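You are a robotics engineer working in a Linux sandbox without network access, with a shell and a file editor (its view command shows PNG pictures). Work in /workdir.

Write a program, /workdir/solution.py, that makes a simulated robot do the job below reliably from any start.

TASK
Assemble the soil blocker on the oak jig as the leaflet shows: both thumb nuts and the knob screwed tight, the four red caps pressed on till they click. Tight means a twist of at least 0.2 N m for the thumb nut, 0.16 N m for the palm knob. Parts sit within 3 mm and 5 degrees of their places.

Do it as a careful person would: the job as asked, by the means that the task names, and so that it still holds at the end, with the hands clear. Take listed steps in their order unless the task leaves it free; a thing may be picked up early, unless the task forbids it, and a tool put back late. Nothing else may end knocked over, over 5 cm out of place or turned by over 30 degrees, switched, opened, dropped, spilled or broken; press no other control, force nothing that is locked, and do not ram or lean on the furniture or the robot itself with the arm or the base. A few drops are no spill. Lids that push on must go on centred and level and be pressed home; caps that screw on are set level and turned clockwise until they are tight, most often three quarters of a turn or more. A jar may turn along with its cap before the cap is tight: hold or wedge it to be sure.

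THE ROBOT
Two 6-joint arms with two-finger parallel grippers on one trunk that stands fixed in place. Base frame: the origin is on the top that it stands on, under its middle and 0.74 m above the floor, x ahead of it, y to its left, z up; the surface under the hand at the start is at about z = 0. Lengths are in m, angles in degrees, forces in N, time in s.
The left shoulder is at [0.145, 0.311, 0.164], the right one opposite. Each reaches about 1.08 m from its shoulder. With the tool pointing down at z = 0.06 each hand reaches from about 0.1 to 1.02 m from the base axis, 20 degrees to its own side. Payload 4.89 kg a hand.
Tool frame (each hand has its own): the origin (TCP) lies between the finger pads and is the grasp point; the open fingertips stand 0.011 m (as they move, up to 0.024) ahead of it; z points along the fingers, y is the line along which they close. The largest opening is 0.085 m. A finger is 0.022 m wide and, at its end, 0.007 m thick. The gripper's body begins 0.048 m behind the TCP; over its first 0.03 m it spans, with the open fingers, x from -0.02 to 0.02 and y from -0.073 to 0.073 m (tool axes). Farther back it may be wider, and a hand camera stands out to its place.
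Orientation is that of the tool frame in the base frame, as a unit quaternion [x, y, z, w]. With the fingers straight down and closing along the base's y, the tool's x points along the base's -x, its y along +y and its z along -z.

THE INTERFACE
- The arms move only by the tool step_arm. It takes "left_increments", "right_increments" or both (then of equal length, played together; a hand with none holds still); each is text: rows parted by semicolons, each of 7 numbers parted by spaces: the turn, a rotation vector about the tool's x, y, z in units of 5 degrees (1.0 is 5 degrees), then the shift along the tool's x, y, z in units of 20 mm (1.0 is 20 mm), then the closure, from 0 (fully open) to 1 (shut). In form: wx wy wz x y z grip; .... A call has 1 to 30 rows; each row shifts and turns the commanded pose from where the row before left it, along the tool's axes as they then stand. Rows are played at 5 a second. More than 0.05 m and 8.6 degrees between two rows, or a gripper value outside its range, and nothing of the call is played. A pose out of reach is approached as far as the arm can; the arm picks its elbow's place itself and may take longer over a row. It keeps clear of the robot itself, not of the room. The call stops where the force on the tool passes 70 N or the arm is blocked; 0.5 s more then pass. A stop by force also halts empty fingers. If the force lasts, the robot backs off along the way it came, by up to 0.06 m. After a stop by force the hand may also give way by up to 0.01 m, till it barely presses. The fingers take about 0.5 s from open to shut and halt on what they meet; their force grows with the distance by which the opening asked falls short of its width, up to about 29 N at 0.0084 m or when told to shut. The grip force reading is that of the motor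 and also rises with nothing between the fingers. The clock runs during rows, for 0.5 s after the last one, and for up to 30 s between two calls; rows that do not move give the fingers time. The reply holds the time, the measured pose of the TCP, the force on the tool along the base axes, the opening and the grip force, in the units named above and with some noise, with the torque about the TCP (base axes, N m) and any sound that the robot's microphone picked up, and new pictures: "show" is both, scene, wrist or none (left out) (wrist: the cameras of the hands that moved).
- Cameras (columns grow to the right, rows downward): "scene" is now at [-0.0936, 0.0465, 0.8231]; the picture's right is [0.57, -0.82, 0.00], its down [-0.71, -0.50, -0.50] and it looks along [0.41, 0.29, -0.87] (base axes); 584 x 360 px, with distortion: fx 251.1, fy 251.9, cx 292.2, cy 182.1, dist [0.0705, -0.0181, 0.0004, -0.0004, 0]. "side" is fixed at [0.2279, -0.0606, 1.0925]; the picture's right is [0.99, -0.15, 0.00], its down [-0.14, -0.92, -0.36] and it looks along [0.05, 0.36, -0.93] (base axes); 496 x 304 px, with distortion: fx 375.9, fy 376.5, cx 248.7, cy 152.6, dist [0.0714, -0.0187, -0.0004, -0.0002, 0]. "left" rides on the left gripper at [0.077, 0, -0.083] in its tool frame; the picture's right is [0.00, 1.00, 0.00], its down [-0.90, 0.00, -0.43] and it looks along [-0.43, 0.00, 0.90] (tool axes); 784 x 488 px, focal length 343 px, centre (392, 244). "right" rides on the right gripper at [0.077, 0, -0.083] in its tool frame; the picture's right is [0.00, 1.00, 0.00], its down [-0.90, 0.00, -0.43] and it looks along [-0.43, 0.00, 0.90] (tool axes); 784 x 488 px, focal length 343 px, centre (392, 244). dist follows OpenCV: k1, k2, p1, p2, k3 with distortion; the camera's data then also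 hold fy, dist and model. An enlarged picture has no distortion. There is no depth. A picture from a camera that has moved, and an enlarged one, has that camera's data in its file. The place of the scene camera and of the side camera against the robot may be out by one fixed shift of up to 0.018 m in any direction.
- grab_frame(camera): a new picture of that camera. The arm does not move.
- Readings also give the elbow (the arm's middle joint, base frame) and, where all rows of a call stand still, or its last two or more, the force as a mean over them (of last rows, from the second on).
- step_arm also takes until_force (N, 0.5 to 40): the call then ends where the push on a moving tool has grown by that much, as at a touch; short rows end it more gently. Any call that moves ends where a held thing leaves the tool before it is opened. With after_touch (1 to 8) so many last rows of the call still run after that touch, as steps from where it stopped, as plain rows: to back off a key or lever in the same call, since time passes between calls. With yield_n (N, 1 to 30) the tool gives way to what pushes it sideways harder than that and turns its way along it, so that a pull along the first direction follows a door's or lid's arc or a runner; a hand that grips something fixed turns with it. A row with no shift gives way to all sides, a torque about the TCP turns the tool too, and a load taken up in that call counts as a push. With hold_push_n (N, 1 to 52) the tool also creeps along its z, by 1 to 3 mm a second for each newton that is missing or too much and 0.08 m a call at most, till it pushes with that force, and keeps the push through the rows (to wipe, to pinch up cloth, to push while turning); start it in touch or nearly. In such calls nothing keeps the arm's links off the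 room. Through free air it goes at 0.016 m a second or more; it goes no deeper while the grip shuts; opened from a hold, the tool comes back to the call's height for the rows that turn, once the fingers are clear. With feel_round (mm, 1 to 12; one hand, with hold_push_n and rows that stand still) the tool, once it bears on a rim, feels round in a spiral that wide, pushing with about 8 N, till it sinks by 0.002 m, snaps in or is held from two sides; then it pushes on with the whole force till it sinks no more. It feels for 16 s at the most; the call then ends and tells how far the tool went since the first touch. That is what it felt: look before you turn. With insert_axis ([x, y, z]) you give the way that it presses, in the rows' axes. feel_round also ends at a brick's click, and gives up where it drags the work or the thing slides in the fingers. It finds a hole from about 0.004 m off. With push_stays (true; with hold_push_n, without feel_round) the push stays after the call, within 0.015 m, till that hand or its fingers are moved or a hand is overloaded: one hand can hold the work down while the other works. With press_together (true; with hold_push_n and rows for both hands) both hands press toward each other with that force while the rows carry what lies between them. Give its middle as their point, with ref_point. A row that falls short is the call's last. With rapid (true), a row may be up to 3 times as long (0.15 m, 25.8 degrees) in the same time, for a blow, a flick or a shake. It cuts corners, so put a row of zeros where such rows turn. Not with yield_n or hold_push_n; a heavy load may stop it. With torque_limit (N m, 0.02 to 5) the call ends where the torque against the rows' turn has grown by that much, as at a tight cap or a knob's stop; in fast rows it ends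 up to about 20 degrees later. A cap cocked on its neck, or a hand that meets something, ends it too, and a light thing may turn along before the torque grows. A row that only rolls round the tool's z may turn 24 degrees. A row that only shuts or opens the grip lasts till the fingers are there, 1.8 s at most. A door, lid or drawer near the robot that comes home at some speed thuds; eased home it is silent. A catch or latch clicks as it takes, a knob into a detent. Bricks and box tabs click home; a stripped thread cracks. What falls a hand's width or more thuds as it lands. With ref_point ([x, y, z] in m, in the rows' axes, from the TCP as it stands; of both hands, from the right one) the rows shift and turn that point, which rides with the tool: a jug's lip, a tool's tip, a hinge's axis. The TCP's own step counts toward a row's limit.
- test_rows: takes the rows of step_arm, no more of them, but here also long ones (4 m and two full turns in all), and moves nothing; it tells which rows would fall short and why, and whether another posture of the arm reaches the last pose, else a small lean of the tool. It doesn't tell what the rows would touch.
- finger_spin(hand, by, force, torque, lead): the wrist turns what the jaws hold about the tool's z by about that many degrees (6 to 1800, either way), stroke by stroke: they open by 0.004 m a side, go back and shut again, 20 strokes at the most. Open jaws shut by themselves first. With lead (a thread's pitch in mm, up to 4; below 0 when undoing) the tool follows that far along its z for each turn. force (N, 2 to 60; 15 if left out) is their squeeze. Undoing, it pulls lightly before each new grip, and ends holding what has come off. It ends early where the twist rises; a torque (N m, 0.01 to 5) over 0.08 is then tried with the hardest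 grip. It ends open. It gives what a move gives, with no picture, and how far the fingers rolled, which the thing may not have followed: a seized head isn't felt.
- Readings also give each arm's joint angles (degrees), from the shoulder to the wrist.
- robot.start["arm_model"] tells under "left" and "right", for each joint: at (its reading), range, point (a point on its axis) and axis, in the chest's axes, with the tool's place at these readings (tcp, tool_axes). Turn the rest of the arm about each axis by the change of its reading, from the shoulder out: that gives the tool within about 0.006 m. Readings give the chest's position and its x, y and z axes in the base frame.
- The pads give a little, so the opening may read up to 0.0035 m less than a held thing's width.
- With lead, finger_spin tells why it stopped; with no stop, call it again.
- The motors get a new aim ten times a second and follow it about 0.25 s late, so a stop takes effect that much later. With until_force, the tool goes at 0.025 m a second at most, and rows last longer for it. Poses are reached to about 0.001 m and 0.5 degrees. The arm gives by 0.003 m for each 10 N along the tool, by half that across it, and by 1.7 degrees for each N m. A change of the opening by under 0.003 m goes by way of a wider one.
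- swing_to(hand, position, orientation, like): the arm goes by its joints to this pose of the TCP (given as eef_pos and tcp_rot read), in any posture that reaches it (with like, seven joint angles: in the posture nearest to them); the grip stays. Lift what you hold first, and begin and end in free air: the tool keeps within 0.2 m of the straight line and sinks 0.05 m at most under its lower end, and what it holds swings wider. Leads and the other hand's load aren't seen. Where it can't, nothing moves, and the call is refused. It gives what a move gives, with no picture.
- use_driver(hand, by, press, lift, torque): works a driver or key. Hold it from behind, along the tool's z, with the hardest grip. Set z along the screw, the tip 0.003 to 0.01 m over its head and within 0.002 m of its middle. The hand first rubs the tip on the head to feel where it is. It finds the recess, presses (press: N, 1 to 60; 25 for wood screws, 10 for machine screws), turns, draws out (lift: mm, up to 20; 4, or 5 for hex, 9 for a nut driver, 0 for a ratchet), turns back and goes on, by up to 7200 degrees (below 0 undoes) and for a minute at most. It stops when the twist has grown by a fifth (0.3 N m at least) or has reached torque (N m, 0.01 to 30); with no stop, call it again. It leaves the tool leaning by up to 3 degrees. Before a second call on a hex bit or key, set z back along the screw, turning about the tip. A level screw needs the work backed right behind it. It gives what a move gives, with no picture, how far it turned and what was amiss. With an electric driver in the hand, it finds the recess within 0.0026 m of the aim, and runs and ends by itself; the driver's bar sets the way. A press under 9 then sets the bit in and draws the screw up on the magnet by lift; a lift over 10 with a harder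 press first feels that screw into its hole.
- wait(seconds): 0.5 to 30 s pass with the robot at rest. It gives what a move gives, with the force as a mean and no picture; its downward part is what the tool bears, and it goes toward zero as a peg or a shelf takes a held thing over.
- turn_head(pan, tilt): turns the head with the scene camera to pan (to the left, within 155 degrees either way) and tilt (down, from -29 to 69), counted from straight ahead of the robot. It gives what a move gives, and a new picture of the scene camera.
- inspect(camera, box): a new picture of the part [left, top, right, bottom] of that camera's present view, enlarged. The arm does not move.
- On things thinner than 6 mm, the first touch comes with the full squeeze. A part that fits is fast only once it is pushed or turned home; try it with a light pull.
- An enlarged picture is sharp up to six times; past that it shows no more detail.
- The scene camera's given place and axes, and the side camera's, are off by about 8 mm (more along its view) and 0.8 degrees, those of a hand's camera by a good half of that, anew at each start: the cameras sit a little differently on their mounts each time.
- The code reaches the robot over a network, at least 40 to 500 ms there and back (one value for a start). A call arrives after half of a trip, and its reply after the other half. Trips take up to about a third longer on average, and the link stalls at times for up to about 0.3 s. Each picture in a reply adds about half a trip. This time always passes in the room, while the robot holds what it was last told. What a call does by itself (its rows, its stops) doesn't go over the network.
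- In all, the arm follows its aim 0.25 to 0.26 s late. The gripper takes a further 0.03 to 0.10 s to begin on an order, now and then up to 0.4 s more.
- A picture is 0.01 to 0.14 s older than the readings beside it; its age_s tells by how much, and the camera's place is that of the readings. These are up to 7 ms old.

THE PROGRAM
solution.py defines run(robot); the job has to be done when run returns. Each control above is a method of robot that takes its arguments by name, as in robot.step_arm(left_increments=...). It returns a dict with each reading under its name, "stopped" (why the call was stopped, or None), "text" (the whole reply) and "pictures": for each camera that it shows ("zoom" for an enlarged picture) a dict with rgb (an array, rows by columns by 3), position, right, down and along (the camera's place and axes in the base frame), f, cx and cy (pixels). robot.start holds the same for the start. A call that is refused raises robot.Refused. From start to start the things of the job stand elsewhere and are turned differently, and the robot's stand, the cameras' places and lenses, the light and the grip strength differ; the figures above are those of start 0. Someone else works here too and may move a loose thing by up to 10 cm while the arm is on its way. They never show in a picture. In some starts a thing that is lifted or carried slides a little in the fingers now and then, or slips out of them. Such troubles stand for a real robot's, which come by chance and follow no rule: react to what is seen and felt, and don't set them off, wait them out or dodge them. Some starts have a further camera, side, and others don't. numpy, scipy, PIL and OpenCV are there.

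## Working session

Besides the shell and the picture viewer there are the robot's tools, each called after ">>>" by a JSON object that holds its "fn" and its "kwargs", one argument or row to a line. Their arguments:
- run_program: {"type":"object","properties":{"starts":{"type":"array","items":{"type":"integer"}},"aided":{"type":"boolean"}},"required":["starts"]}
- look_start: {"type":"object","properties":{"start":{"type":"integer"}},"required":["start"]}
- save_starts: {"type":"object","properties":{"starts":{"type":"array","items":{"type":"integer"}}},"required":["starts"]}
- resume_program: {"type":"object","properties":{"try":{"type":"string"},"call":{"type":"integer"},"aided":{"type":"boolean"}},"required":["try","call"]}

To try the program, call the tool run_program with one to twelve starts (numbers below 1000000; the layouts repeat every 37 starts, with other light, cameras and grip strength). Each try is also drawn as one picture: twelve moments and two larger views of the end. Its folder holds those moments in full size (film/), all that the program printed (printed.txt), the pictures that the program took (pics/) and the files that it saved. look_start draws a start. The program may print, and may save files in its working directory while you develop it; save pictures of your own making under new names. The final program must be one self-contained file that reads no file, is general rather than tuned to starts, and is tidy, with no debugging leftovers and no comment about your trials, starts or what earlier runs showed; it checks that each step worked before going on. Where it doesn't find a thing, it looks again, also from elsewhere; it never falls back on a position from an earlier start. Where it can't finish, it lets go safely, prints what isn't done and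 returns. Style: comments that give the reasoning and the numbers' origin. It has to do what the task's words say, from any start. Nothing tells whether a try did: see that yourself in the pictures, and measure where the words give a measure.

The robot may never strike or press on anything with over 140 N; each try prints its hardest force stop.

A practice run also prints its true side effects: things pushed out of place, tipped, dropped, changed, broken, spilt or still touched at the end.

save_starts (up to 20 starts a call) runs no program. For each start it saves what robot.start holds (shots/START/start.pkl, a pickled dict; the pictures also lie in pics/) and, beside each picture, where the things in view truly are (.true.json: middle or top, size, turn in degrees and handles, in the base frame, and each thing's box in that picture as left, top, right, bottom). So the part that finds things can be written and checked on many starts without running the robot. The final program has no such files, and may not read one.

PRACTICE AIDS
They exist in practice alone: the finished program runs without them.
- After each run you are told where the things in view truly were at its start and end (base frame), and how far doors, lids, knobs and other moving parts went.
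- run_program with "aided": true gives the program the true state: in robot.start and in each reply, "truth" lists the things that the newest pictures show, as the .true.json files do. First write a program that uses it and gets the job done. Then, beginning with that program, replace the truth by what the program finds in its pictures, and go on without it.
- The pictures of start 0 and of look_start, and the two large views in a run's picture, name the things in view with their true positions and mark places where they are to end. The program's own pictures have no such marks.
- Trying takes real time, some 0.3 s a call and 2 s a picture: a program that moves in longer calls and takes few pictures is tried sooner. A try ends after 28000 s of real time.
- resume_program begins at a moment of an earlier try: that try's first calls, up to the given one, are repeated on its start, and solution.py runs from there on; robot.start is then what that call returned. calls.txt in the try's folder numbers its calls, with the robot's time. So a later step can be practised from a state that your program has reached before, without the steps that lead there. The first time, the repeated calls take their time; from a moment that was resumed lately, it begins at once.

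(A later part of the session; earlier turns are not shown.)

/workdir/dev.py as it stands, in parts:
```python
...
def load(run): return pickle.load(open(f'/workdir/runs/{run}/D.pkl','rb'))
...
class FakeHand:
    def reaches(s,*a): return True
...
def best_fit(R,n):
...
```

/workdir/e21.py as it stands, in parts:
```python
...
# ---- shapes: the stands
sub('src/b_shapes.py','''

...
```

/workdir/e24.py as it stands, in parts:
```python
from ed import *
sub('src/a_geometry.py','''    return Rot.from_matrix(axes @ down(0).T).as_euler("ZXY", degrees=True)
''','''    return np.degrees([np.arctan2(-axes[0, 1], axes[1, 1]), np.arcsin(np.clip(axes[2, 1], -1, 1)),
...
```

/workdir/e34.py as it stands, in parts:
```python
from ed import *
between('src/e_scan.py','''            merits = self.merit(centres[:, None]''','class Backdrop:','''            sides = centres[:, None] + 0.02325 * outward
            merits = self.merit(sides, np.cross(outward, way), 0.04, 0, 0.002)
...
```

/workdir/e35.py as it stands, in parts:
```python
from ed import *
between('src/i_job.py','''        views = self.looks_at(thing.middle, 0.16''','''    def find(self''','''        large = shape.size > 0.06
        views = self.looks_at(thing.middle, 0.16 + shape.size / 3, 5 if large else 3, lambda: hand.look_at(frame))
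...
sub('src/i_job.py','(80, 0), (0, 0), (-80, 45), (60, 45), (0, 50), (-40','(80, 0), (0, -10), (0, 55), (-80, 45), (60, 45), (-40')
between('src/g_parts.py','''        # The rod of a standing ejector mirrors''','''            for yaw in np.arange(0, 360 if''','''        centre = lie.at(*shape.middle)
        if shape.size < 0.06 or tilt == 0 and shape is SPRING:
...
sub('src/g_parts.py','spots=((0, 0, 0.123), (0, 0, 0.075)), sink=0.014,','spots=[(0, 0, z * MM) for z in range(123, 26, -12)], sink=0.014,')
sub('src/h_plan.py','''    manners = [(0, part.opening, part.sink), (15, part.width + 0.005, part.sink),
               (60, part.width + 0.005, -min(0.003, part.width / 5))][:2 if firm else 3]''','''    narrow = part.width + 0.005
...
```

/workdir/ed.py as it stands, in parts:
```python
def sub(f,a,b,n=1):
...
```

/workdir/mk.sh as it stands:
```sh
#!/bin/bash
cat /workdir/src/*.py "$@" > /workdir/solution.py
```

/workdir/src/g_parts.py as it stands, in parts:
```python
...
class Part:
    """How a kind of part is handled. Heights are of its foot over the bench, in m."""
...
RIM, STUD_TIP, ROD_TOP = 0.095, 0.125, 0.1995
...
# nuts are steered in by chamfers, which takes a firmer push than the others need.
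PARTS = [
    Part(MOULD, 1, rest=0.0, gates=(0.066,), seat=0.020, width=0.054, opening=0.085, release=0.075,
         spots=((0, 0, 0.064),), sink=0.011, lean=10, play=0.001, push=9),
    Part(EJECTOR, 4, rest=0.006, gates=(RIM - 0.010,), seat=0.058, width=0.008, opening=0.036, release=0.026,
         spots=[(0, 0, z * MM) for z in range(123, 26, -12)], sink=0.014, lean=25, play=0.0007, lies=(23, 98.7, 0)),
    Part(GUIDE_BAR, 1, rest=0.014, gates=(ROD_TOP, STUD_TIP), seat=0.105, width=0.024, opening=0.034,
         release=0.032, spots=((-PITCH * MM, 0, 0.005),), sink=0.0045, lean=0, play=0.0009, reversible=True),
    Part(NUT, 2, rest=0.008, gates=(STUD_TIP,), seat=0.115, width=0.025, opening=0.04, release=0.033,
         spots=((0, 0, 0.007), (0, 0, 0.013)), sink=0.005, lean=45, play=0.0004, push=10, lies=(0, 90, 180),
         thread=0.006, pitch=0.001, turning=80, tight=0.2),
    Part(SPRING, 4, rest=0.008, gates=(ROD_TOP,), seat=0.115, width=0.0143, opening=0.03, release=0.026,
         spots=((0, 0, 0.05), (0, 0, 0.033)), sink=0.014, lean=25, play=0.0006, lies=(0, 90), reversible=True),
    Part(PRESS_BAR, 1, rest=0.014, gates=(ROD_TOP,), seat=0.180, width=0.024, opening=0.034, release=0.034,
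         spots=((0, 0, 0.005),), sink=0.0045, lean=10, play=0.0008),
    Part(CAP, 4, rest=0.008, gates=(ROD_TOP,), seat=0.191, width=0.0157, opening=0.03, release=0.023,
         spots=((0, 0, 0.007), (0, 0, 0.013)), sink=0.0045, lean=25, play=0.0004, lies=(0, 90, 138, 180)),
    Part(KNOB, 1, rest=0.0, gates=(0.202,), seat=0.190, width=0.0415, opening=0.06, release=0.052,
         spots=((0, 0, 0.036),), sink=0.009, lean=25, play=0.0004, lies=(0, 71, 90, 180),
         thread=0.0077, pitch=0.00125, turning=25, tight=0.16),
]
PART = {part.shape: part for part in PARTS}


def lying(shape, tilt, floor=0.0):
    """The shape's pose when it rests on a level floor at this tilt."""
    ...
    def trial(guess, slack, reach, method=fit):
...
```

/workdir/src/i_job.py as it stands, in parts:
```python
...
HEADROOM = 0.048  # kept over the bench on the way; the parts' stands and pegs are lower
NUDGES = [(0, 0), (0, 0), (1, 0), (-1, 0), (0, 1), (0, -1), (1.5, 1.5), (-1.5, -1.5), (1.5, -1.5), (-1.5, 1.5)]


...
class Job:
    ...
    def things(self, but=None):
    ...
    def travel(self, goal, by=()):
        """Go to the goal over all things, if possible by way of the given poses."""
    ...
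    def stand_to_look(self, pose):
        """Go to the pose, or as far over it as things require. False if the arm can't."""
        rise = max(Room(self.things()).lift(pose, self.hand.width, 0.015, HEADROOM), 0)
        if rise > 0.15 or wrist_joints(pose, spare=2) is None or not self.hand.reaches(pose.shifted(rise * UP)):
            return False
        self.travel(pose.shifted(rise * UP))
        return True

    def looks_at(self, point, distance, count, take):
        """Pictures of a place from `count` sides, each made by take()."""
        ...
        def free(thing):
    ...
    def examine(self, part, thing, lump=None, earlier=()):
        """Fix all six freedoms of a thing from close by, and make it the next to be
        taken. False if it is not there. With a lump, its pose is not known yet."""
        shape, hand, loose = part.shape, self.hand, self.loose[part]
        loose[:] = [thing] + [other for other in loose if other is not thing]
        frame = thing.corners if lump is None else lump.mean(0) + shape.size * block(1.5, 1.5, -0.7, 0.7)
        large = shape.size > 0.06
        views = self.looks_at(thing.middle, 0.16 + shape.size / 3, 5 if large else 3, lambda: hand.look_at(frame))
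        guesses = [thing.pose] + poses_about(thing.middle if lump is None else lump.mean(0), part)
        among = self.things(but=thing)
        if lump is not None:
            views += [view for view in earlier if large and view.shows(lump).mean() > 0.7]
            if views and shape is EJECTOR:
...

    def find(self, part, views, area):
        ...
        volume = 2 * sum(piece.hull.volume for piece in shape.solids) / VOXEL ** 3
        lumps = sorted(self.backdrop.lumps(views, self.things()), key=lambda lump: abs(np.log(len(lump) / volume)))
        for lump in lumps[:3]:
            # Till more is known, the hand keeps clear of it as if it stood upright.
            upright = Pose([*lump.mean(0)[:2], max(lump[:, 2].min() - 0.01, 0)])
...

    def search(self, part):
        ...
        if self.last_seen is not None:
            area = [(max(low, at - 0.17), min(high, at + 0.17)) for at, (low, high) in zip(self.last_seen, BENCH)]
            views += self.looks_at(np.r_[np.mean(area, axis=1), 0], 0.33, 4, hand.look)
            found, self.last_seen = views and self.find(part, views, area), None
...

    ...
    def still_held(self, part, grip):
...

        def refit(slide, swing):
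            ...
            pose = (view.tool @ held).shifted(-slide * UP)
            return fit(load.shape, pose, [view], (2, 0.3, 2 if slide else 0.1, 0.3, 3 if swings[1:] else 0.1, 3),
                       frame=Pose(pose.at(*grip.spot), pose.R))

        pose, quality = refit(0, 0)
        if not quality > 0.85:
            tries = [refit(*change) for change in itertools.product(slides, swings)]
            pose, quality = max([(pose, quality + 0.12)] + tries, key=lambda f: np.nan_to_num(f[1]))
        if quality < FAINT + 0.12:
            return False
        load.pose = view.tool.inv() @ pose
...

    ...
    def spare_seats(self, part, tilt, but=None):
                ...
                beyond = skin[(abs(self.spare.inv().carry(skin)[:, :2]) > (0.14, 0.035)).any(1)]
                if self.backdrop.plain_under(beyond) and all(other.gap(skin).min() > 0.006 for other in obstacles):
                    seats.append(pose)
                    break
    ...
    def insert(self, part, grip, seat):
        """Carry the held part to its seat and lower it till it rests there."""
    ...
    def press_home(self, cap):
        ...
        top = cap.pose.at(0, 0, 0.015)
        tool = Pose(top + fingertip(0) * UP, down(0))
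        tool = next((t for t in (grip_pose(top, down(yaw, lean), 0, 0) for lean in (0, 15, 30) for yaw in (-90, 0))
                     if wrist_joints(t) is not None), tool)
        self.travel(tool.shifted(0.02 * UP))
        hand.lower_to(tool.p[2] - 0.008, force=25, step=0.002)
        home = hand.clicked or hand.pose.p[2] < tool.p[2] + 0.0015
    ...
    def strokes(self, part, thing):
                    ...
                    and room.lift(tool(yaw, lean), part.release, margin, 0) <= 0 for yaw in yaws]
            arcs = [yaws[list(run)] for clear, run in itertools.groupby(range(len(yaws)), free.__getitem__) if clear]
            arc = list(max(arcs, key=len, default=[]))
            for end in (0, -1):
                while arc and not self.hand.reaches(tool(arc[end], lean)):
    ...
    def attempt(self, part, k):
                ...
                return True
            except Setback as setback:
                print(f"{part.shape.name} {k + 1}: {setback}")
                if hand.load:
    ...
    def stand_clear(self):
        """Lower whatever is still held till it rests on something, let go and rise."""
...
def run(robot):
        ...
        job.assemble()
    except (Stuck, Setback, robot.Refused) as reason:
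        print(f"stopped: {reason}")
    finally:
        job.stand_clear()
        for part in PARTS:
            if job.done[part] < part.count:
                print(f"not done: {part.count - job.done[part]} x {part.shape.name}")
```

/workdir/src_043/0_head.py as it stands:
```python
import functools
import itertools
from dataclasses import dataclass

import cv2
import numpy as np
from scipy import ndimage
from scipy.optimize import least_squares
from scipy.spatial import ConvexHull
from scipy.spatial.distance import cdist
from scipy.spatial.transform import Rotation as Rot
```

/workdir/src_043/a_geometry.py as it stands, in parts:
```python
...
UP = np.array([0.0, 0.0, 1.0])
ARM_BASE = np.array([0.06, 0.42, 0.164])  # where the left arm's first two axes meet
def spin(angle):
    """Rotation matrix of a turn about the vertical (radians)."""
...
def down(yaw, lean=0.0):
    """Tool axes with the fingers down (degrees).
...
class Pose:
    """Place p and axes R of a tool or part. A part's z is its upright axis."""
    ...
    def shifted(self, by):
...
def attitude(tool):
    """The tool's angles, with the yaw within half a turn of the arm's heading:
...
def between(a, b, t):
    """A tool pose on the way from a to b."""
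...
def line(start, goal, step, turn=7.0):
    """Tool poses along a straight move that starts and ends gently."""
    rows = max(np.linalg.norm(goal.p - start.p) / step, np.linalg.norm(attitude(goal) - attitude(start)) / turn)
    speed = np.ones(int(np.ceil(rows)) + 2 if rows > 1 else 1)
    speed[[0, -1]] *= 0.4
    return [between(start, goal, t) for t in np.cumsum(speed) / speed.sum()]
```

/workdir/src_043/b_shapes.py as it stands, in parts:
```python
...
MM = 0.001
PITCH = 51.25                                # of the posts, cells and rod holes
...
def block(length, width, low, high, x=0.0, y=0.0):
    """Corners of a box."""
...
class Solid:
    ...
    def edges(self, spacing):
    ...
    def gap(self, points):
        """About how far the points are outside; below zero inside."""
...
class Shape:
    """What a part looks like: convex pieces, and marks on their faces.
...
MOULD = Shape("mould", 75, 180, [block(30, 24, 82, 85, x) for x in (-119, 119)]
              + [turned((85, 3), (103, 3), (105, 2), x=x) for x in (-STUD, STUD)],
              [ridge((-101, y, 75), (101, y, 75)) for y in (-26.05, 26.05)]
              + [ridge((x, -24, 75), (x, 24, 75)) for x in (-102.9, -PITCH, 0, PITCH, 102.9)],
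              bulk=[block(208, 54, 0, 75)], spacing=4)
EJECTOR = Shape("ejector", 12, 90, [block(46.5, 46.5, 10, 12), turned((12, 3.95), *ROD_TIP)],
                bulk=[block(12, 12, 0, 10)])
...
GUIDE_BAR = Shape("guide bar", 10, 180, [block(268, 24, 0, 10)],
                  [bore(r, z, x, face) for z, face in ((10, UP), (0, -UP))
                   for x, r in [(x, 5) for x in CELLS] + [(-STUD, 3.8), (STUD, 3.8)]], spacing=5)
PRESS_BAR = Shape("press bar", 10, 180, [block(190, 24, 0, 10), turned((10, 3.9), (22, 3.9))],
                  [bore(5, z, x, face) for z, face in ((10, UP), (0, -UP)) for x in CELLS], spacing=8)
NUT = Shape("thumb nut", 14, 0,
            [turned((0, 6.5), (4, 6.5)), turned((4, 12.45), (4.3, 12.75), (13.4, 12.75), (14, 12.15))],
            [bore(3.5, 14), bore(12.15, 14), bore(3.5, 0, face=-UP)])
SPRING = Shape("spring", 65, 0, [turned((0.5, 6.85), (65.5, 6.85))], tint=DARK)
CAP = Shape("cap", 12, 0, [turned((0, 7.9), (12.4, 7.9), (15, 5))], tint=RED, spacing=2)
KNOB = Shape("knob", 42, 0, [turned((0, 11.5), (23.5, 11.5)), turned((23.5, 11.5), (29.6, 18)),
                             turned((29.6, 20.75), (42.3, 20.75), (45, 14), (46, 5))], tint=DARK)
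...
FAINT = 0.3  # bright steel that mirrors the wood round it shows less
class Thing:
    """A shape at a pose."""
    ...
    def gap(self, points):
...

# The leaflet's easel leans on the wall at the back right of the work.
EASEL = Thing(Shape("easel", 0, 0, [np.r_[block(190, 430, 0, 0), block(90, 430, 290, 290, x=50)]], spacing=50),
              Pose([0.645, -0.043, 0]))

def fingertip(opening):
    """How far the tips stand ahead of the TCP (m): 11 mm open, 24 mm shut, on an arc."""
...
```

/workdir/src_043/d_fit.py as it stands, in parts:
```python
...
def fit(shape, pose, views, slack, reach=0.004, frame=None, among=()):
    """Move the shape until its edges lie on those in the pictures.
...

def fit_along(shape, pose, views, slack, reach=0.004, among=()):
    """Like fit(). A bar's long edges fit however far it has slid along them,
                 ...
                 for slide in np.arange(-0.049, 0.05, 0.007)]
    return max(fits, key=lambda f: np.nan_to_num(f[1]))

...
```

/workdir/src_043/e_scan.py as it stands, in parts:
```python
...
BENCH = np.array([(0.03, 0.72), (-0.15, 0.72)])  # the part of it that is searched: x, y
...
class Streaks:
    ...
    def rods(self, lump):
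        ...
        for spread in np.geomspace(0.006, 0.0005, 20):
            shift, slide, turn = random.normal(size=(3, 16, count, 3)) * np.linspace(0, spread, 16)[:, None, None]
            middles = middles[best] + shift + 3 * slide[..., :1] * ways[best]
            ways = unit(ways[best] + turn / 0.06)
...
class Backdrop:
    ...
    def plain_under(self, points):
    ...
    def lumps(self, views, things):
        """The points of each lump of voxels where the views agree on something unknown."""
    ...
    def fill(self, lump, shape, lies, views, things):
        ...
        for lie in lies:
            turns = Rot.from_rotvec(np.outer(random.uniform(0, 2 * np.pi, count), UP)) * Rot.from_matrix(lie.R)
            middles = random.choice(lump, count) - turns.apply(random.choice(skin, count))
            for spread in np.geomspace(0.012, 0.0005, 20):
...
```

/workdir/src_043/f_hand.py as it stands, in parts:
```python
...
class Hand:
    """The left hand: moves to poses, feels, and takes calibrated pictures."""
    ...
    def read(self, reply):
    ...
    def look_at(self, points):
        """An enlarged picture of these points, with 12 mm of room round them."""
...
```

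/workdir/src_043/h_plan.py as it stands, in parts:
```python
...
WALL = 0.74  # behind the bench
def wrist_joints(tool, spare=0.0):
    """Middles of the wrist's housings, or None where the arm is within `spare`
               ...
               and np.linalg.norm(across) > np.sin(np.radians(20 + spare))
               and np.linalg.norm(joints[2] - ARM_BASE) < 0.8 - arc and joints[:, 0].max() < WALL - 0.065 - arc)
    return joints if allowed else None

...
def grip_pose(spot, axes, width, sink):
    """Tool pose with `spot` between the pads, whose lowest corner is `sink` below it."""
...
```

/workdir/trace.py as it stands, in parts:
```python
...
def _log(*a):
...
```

```bash
cd /workdir; cat > e41.py <<'EOF'
from ed import *
s=open('/workdir/src/0_head.py').read()
open('/workdir/src/0_head.py','w').write('''"""Assemble the four-cell soil blocker on its jig, in the leaflet's order.

The left hand does all the work, and its camera all the seeing.

- Pictures from ten poses calibrate the camera's mount and show the jig and the
  parts, which are found by fitting models of their edges.
- Each part is looked at again from just above, gripped, checked in the fingers
  and lowered by touch onto its seat, which is measured on what it goes onto.
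  A last look has to show it there.
- Nuts and knob are screwed down stroke by stroke till the wrist measures the
  twist that is asked for. Caps are pushed till they are heard to click.
- A part that has been moved or has slipped is searched for and taken as it
  lies, by way of a free place on the bench if it has to be turned over.

Lengths are in metres and in the base frame, where nothing else is said.
"""
'''+s)
sub('src/a_geometry.py','''    rows = max(np.linalg.norm(goal.p - start.p) / step, np.linalg.norm(attitude(goal) - attitude(start)) / turn)
''','''    rows = max(np.linalg.norm(goal.p - start.p) / step,
               np.linalg.norm(attitude(goal) - attitude(start)) / turn)
''')
sub('src/b_shapes.py','''EASEL = Thing(Shape("easel", 0, 0, [np.r_[block(190, 430, 0, 0), block(90, 430, 290, 290, x=50)]], spacing=50),
              Pose([0.645, -0.043, 0]))''','''EASEL = Thing(Shape("easel", 0, 0, [np.r_[block(190, 430, 0, 0), block(90, 430, 290, 290, x=50)]],
                    spacing=50), Pose([0.645, -0.043, 0]))''')
sub('src/b_shapes.py','''# The leaflet's easel leans on the wall at the back right of the work.''','''# A zone for the hand to keep out of: the leaflet's easel, by the wall at the back right.''')
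sub('src/e_scan.py','''            shift, slide, turn = random.normal(size=(3, 16, count, 3)) * np.linspace(0, spread, 16)[:, None, None]
''','''            sizes = np.linspace(0, spread, 16)[:, None, None]
            shift, slide, turn = sizes * random.normal(size=(3, 16, count, 3))
''')
sub('src/e_scan.py','''            turns = Rot.from_rotvec(np.outer(random.uniform(0, 2 * np.pi, count), UP)) * Rot.from_matrix(lie.R)
''','''            yaws = random.uniform(0, 2 * np.pi, count)
            turns = Rot.from_rotvec(np.outer(yaws, UP)) * Rot.from_matrix(lie.R)
''')
between('src/g_parts.py','PARTS = [','PART = {','''PARTS = [
    Part(MOULD, 1, rest=0.0, gates=(0.066,), seat=0.020, width=0.054, opening=0.085, release=0.075,
         spots=((0, 0, 0.064),), sink=0.011, lean=10, play=0.001, push=9),
    Part(EJECTOR, 4, rest=0.006, gates=(RIM - 0.010,), seat=0.058, width=0.008, opening=0.036,
         release=0.026, spots=tuple((0, 0, z * MM) for z in range(123, 26, -12)), sink=0.014, lean=25,
         play=0.0007, lies=(23, 98.7, 0)),
    Part(GUIDE_BAR, 1, rest=0.014, gates=(ROD_TOP, STUD_TIP), seat=0.105, width=0.024, opening=0.034,
         release=0.032, spots=((-PITCH * MM, 0, 0.005),), sink=0.0045, lean=0, play=0.0009,
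         reversible=True),
    Part(NUT, 2, rest=0.008, gates=(STUD_TIP,), seat=0.115, width=0.025, opening=0.04, release=0.033,
         spots=((0, 0, 0.007), (0, 0, 0.013)), sink=0.005, lean=45, play=0.0004, push=10,
         lies=(0, 90, 180), thread=0.006, pitch=0.001, turning=80, tight=0.2),
    Part(SPRING, 4, rest=0.008, gates=(ROD_TOP,), seat=0.115, width=0.0143, opening=0.03, release=0.026,
         spots=((0, 0, 0.05), (0, 0, 0.033)), sink=0.014, lean=25, play=0.0006, lies=(0, 90),
         reversible=True),
    Part(PRESS_BAR, 1, rest=0.014, gates=(ROD_TOP,), seat=0.180, width=0.024, opening=0.034, release=0.034,
         spots=((0, 0, 0.005),), sink=0.0045, lean=10, play=0.0008),
    Part(CAP, 4, rest=0.008, gates=(ROD_TOP,), seat=0.191, width=0.0157, opening=0.03, release=0.023,
         spots=((0, 0, 0.007), (0, 0, 0.013)), sink=0.0045, lean=25, play=0.0004, lies=(0, 90, 138, 180)),
    Part(KNOB, 1, rest=0.0, gates=(0.202,), seat=0.190, width=0.0415, opening=0.06, release=0.052,
         spots=((0, 0, 0.036),), sink=0.009, lean=25, play=0.0004, lies=(0, 71, 90, 180),
         thread=0.0077, pitch=0.00125, turning=25, tight=0.16),
]
''')
sub('src/g_parts.py','trial(','refined(',0)
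sub('src/g_parts.py','''    pose, _ = max((refined(guess, (6, 6, 6, 10, 10, 10), reach) for guess in guesses), key=lambda f: f[1])
    rolls = np.radians((0, 10, -10, 20, -20) if shape is EJECTOR else (0,))
    pose, quality = max((refined(pose @ Pose([0, 0, 0], spin(roll)), (4, 4, 4, 5, 5, 5), min(reach, 0.004),
                               fit_along) for roll in rolls), key=lambda f: f[1])
''','''    pose, _ = best_fit(refined(guess, (6, 6, 6, 10, 10, 10), reach) for guess in guesses)
    rolls = np.radians((0, 10, -10, 20, -20) if shape is EJECTOR else (0,))
    pose, quality = best_fit(refined(pose @ Pose([0, 0, 0], spin(roll)), (4, 4, 4, 5, 5, 5),
                                     min(reach, 0.004), fit_along) for roll in rolls)
''')
sub('src/d_fit.py','''def fit_along(''','''def best_fit(fits):
    """Of (pose, quality) pairs the one with the highest quality."""
    return max(fits, key=lambda found: np.nan_to_num(found[1]))


def fit_along(''')
sub('src/d_fit.py','''    return max(fits, key=lambda f: np.nan_to_num(f[1]))''','''    return best_fit(fits)''')
sub('src/h_plan.py','''               and np.linalg.norm(joints[2] - ARM_BASE) < 0.8 - arc and joints[:, 0].max() < WALL - 0.065 - arc)''',
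'''               and np.linalg.norm(joints[2] - ARM_BASE) < 0.8 - arc
               and joints[:, 0].max() < WALL - 0.065 - arc)''')
J='src/i_job.py'
sub(J,'''NUDGES = [(0, 0), (0, 0), (1, 0), (-1, 0), (0, 1), (0, -1), (1.5, 1.5), (-1.5, -1.5), (1.5, -1.5), (-1.5, 1.5)]
''','''# Where a part that was caught on its way down is aimed next (mm). The joints' error
# is new each time and larger than the camera's, so the first tries all aim true.
NUDGES = [(0, 0)] * 4 + [(1, 0), (-1, 0), (0, 1), (0, -1), (1.5, 1.5), (-1.5, -1.5), (1.5, -1.5), (-1.5, 1.5)]
''')
sub(J,'''        if rise > 0.15 or wrist_joints(pose, spare=2) is None or not self.hand.reaches(pose.shifted(rise * UP)):
            return False
''','''        if (rise > 0.15 or wrist_joints(pose, spare=2) is None
                or not self.hand.reaches(pose.shifted(rise * UP))):
            return False
''')
sub(J,'''        views = self.looks_at(thing.middle, 0.16 + shape.size / 3, 5 if large else 3, lambda: hand.look_at(frame))
''','''        views = self.looks_at(thing.middle, 0.16 + shape.size / 3, 5 if large else 3,
                              lambda: hand.look_at(frame))
''')
sub(J,'''        lumps = sorted(self.backdrop.lumps(views, self.things()), key=lambda lump: abs(np.log(len(lump) / volume)))
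        for lump in lumps[:3]:
''','''        lumps = self.backdrop.lumps(views, self.things())
        for lump in sorted(lumps, key=lambda lump: abs(np.log(len(lump) / volume)))[:3]:
''')
sub(J,'''            area = [(max(low, at - 0.17), min(high, at + 0.17)) for at, (low, high) in zip(self.last_seen, BENCH)]
''','''            # Someone may have moved it by 0.1 m, and one that falls may roll farther.
            area = [(max(low, at - 0.17), min(high, at + 0.17))
                    for at, (low, high) in zip(self.last_seen, BENCH)]
''')
sub(J,'''            return fit(load.shape, pose, [view], (2, 0.3, 2 if slide else 0.1, 0.3, 3 if swings[1:] else 0.1, 3),
                       frame=Pose(pose.at(*grip.spot), pose.R))
''','''            slack = (2, 0.3, 2 if slide else 0.1, 0.3, 3 if swings[1:] else 0.1, 3)
            return fit(load.shape, pose, [view], slack, frame=Pose(pose.at(*grip.spot), pose.R))
''')
sub(J,'''            tries = [refit(*change) for change in itertools.product(slides, swings)]
            pose, quality = max([(pose, quality + 0.12)] + tries, key=lambda f: np.nan_to_num(f[1]))
        if quality < FAINT + 0.12:
''','''            # One of so many others may fit a little better by chance, so it has to win by 0.12.
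            others = [refit(*change) for change in itertools.product(slides, swings)]
            pose, quality = best_fit([(pose, quality + 0.12)] + others)
        if quality < FAINT + 0.12:
''')
sub(J,'''                if self.backdrop.plain_under(beyond) and all(other.gap(skin).min() > 0.006 for other in obstacles):
''','''                if (self.backdrop.plain_under(beyond)
                        and all(other.gap(skin).min() > 0.006 for other in obstacles)):
''')
sub(J,'''        tool = Pose(top + fingertip(0) * UP, down(0))
        tool = next((t for t in (grip_pose(top, down(yaw, lean), 0, 0) for lean in (0, 15, 30) for yaw in (-90, 0))
                     if wrist_joints(t) is not None), tool)
        self.travel(tool.shifted(0.02 * UP))
''','''        for lean, yaw in itertools.product((0, 15, 30), (-90, 0)):
            tool = grip_pose(top, down(yaw, lean), 0, 0)
            if wrist_joints(tool) is not None and hand.reaches(tool):
                break
        self.travel(tool.shifted(0.02 * UP))
''')
sub(J,'''            arcs = [yaws[list(run)] for clear, run in itertools.groupby(range(len(yaws)), free.__getitem__) if clear]
            arc = list(max(arcs, key=len, default=[]))
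''','''            labels, count = ndimage.label(free)
            arc = max((list(yaws[labels == k + 1]) for k in range(count)), key=len, default=[])
''')
sub(J,'''            except Setback as setback:
''','''            except (Setback, self.robot.Refused) as setback:
''')
sub(J,'''    except (Stuck, Setback, robot.Refused) as reason:
        print(f"stopped: {reason}")
    finally:
        job.stand_clear()
        for part in PARTS:
            if job.done[part] < part.count:
                print(f"not done: {part.count - job.done[part]} x {part.shape.name}")''','''    except Exception as reason:  # whatever it is, the hand has to let go and the rest be told
        print(f"stopped: {reason!r}")
    for part in PARTS:
        if job.done[part] < part.count:
            print(f"not done: {part.count - job.done[part]} x {part.shape.name}")
    job.stand_clear()''')
EOF
python e41.py && ./mk.sh && python -c "import solution" && awk 'length($0)>110{print FILENAME":"FNR": "$0}' src/*.py; grep -n "best_fit\|'trial'" dev.py trace.py t4*.py | head; sed -n '/def press_home/,/def strokes/p' src/i_job.py
```

```text
dev.py:90:def best_fit(R,n):
dev.py:98:            f=best_fit(R,n); im=draw(R.view(n),[(SHAPES[f['shape']],Pose(*f['end']))] if f else [],k=1)
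trace.py:42:    if who not in ('<listcomp>', 'spot', 'take_stock', 'gone', 'trial') and not (who == 'refit' and sys._getframe(2).f_code.co_name != 'still_held' or who == 'refit' and 'quality' in sys._getframe(2).f_locals):
t44.py:13:        tr=[g for g in R.fits if g['who']=='trial' and g['views']==f['views']]
    def press_home(self, cap):
        """Press on a cap with the shut fingertips till it clicks or is all the way down."""
        hand = self.hand
        hand.shut()
        top = cap.pose.at(0, 0, 0.015)
        for lean, yaw in itertools.product((0, 15, 30), (-90, 0)):
            tool = grip_pose(top, down(yaw, lean), 0, 0)
            if wrist_joints(tool) is not None and hand.reaches(tool):
                break
        self.travel(tool.shifted(0.02 * UP))
        hand.lower_to(tool.p[2] - 0.008, force=25, step=0.002)
        home = hand.clicked or hand.pose.p[2] < tool.p[2] + 0.0015
        hand.move(hand.aim.shifted(0.03 * UP), step=0.012)
        if not home:
            raise Setback("it does not click")

    def strokes(self, part, thing):
```

```bash
cd /workdir; sed -i 's/best_fit(R,n)/fit_for(R,n)/' dev.py; sed -i "s/'gone', 'trial')/'gone', 'refined')/" trace.py; sed -i "s/=='trial'/ in ('trial','refined')/" t44.py; cat >> trace.py <<'EOF'
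_att = Job.attempt
def _attw(s, *a):
    try: return _att(s, *a)
    except (Stuck, Setback): raise
    except Exception:
        import traceback; _log('CRASH', traceback.format_exc()); raise
Job.attempt = _attw
EOF
cat > h1.py <<'EOF'

SEED = 3; TIGHTEN = False
def DROPS(start): return {'mould': 0.2, 'ejector': 0.15, 'guide bar': 0.15, 'thumb nut': 0.5, 'spring': 0.25, 'press bar': 0.25, 'cap': 0.5, 'knob': 0.6}
def LAST(start): return 'knob'
EOF
cat >> harness.py <<'EOF'
_hfeel = Hand.feel
def _hf(s, *a, **k):
    if sys._getframe(1).f_code.co_name == 'fit_part' and _rng.random() < 0.25:
        _log('HARNESS leaves the cap unpressed'); return True
    return _hfeel(s, *a, **k)
Hand.feel = _hf
EOF
./mk.sh trace.py h1.py harness.py; python -c "
import os; os.chdir('/tmp'); import sys; sys.path.insert(0,'/workdir'); import solution; print('ok')"; rm -rf src_047; cp -r src src_047
```

```text
ok
```

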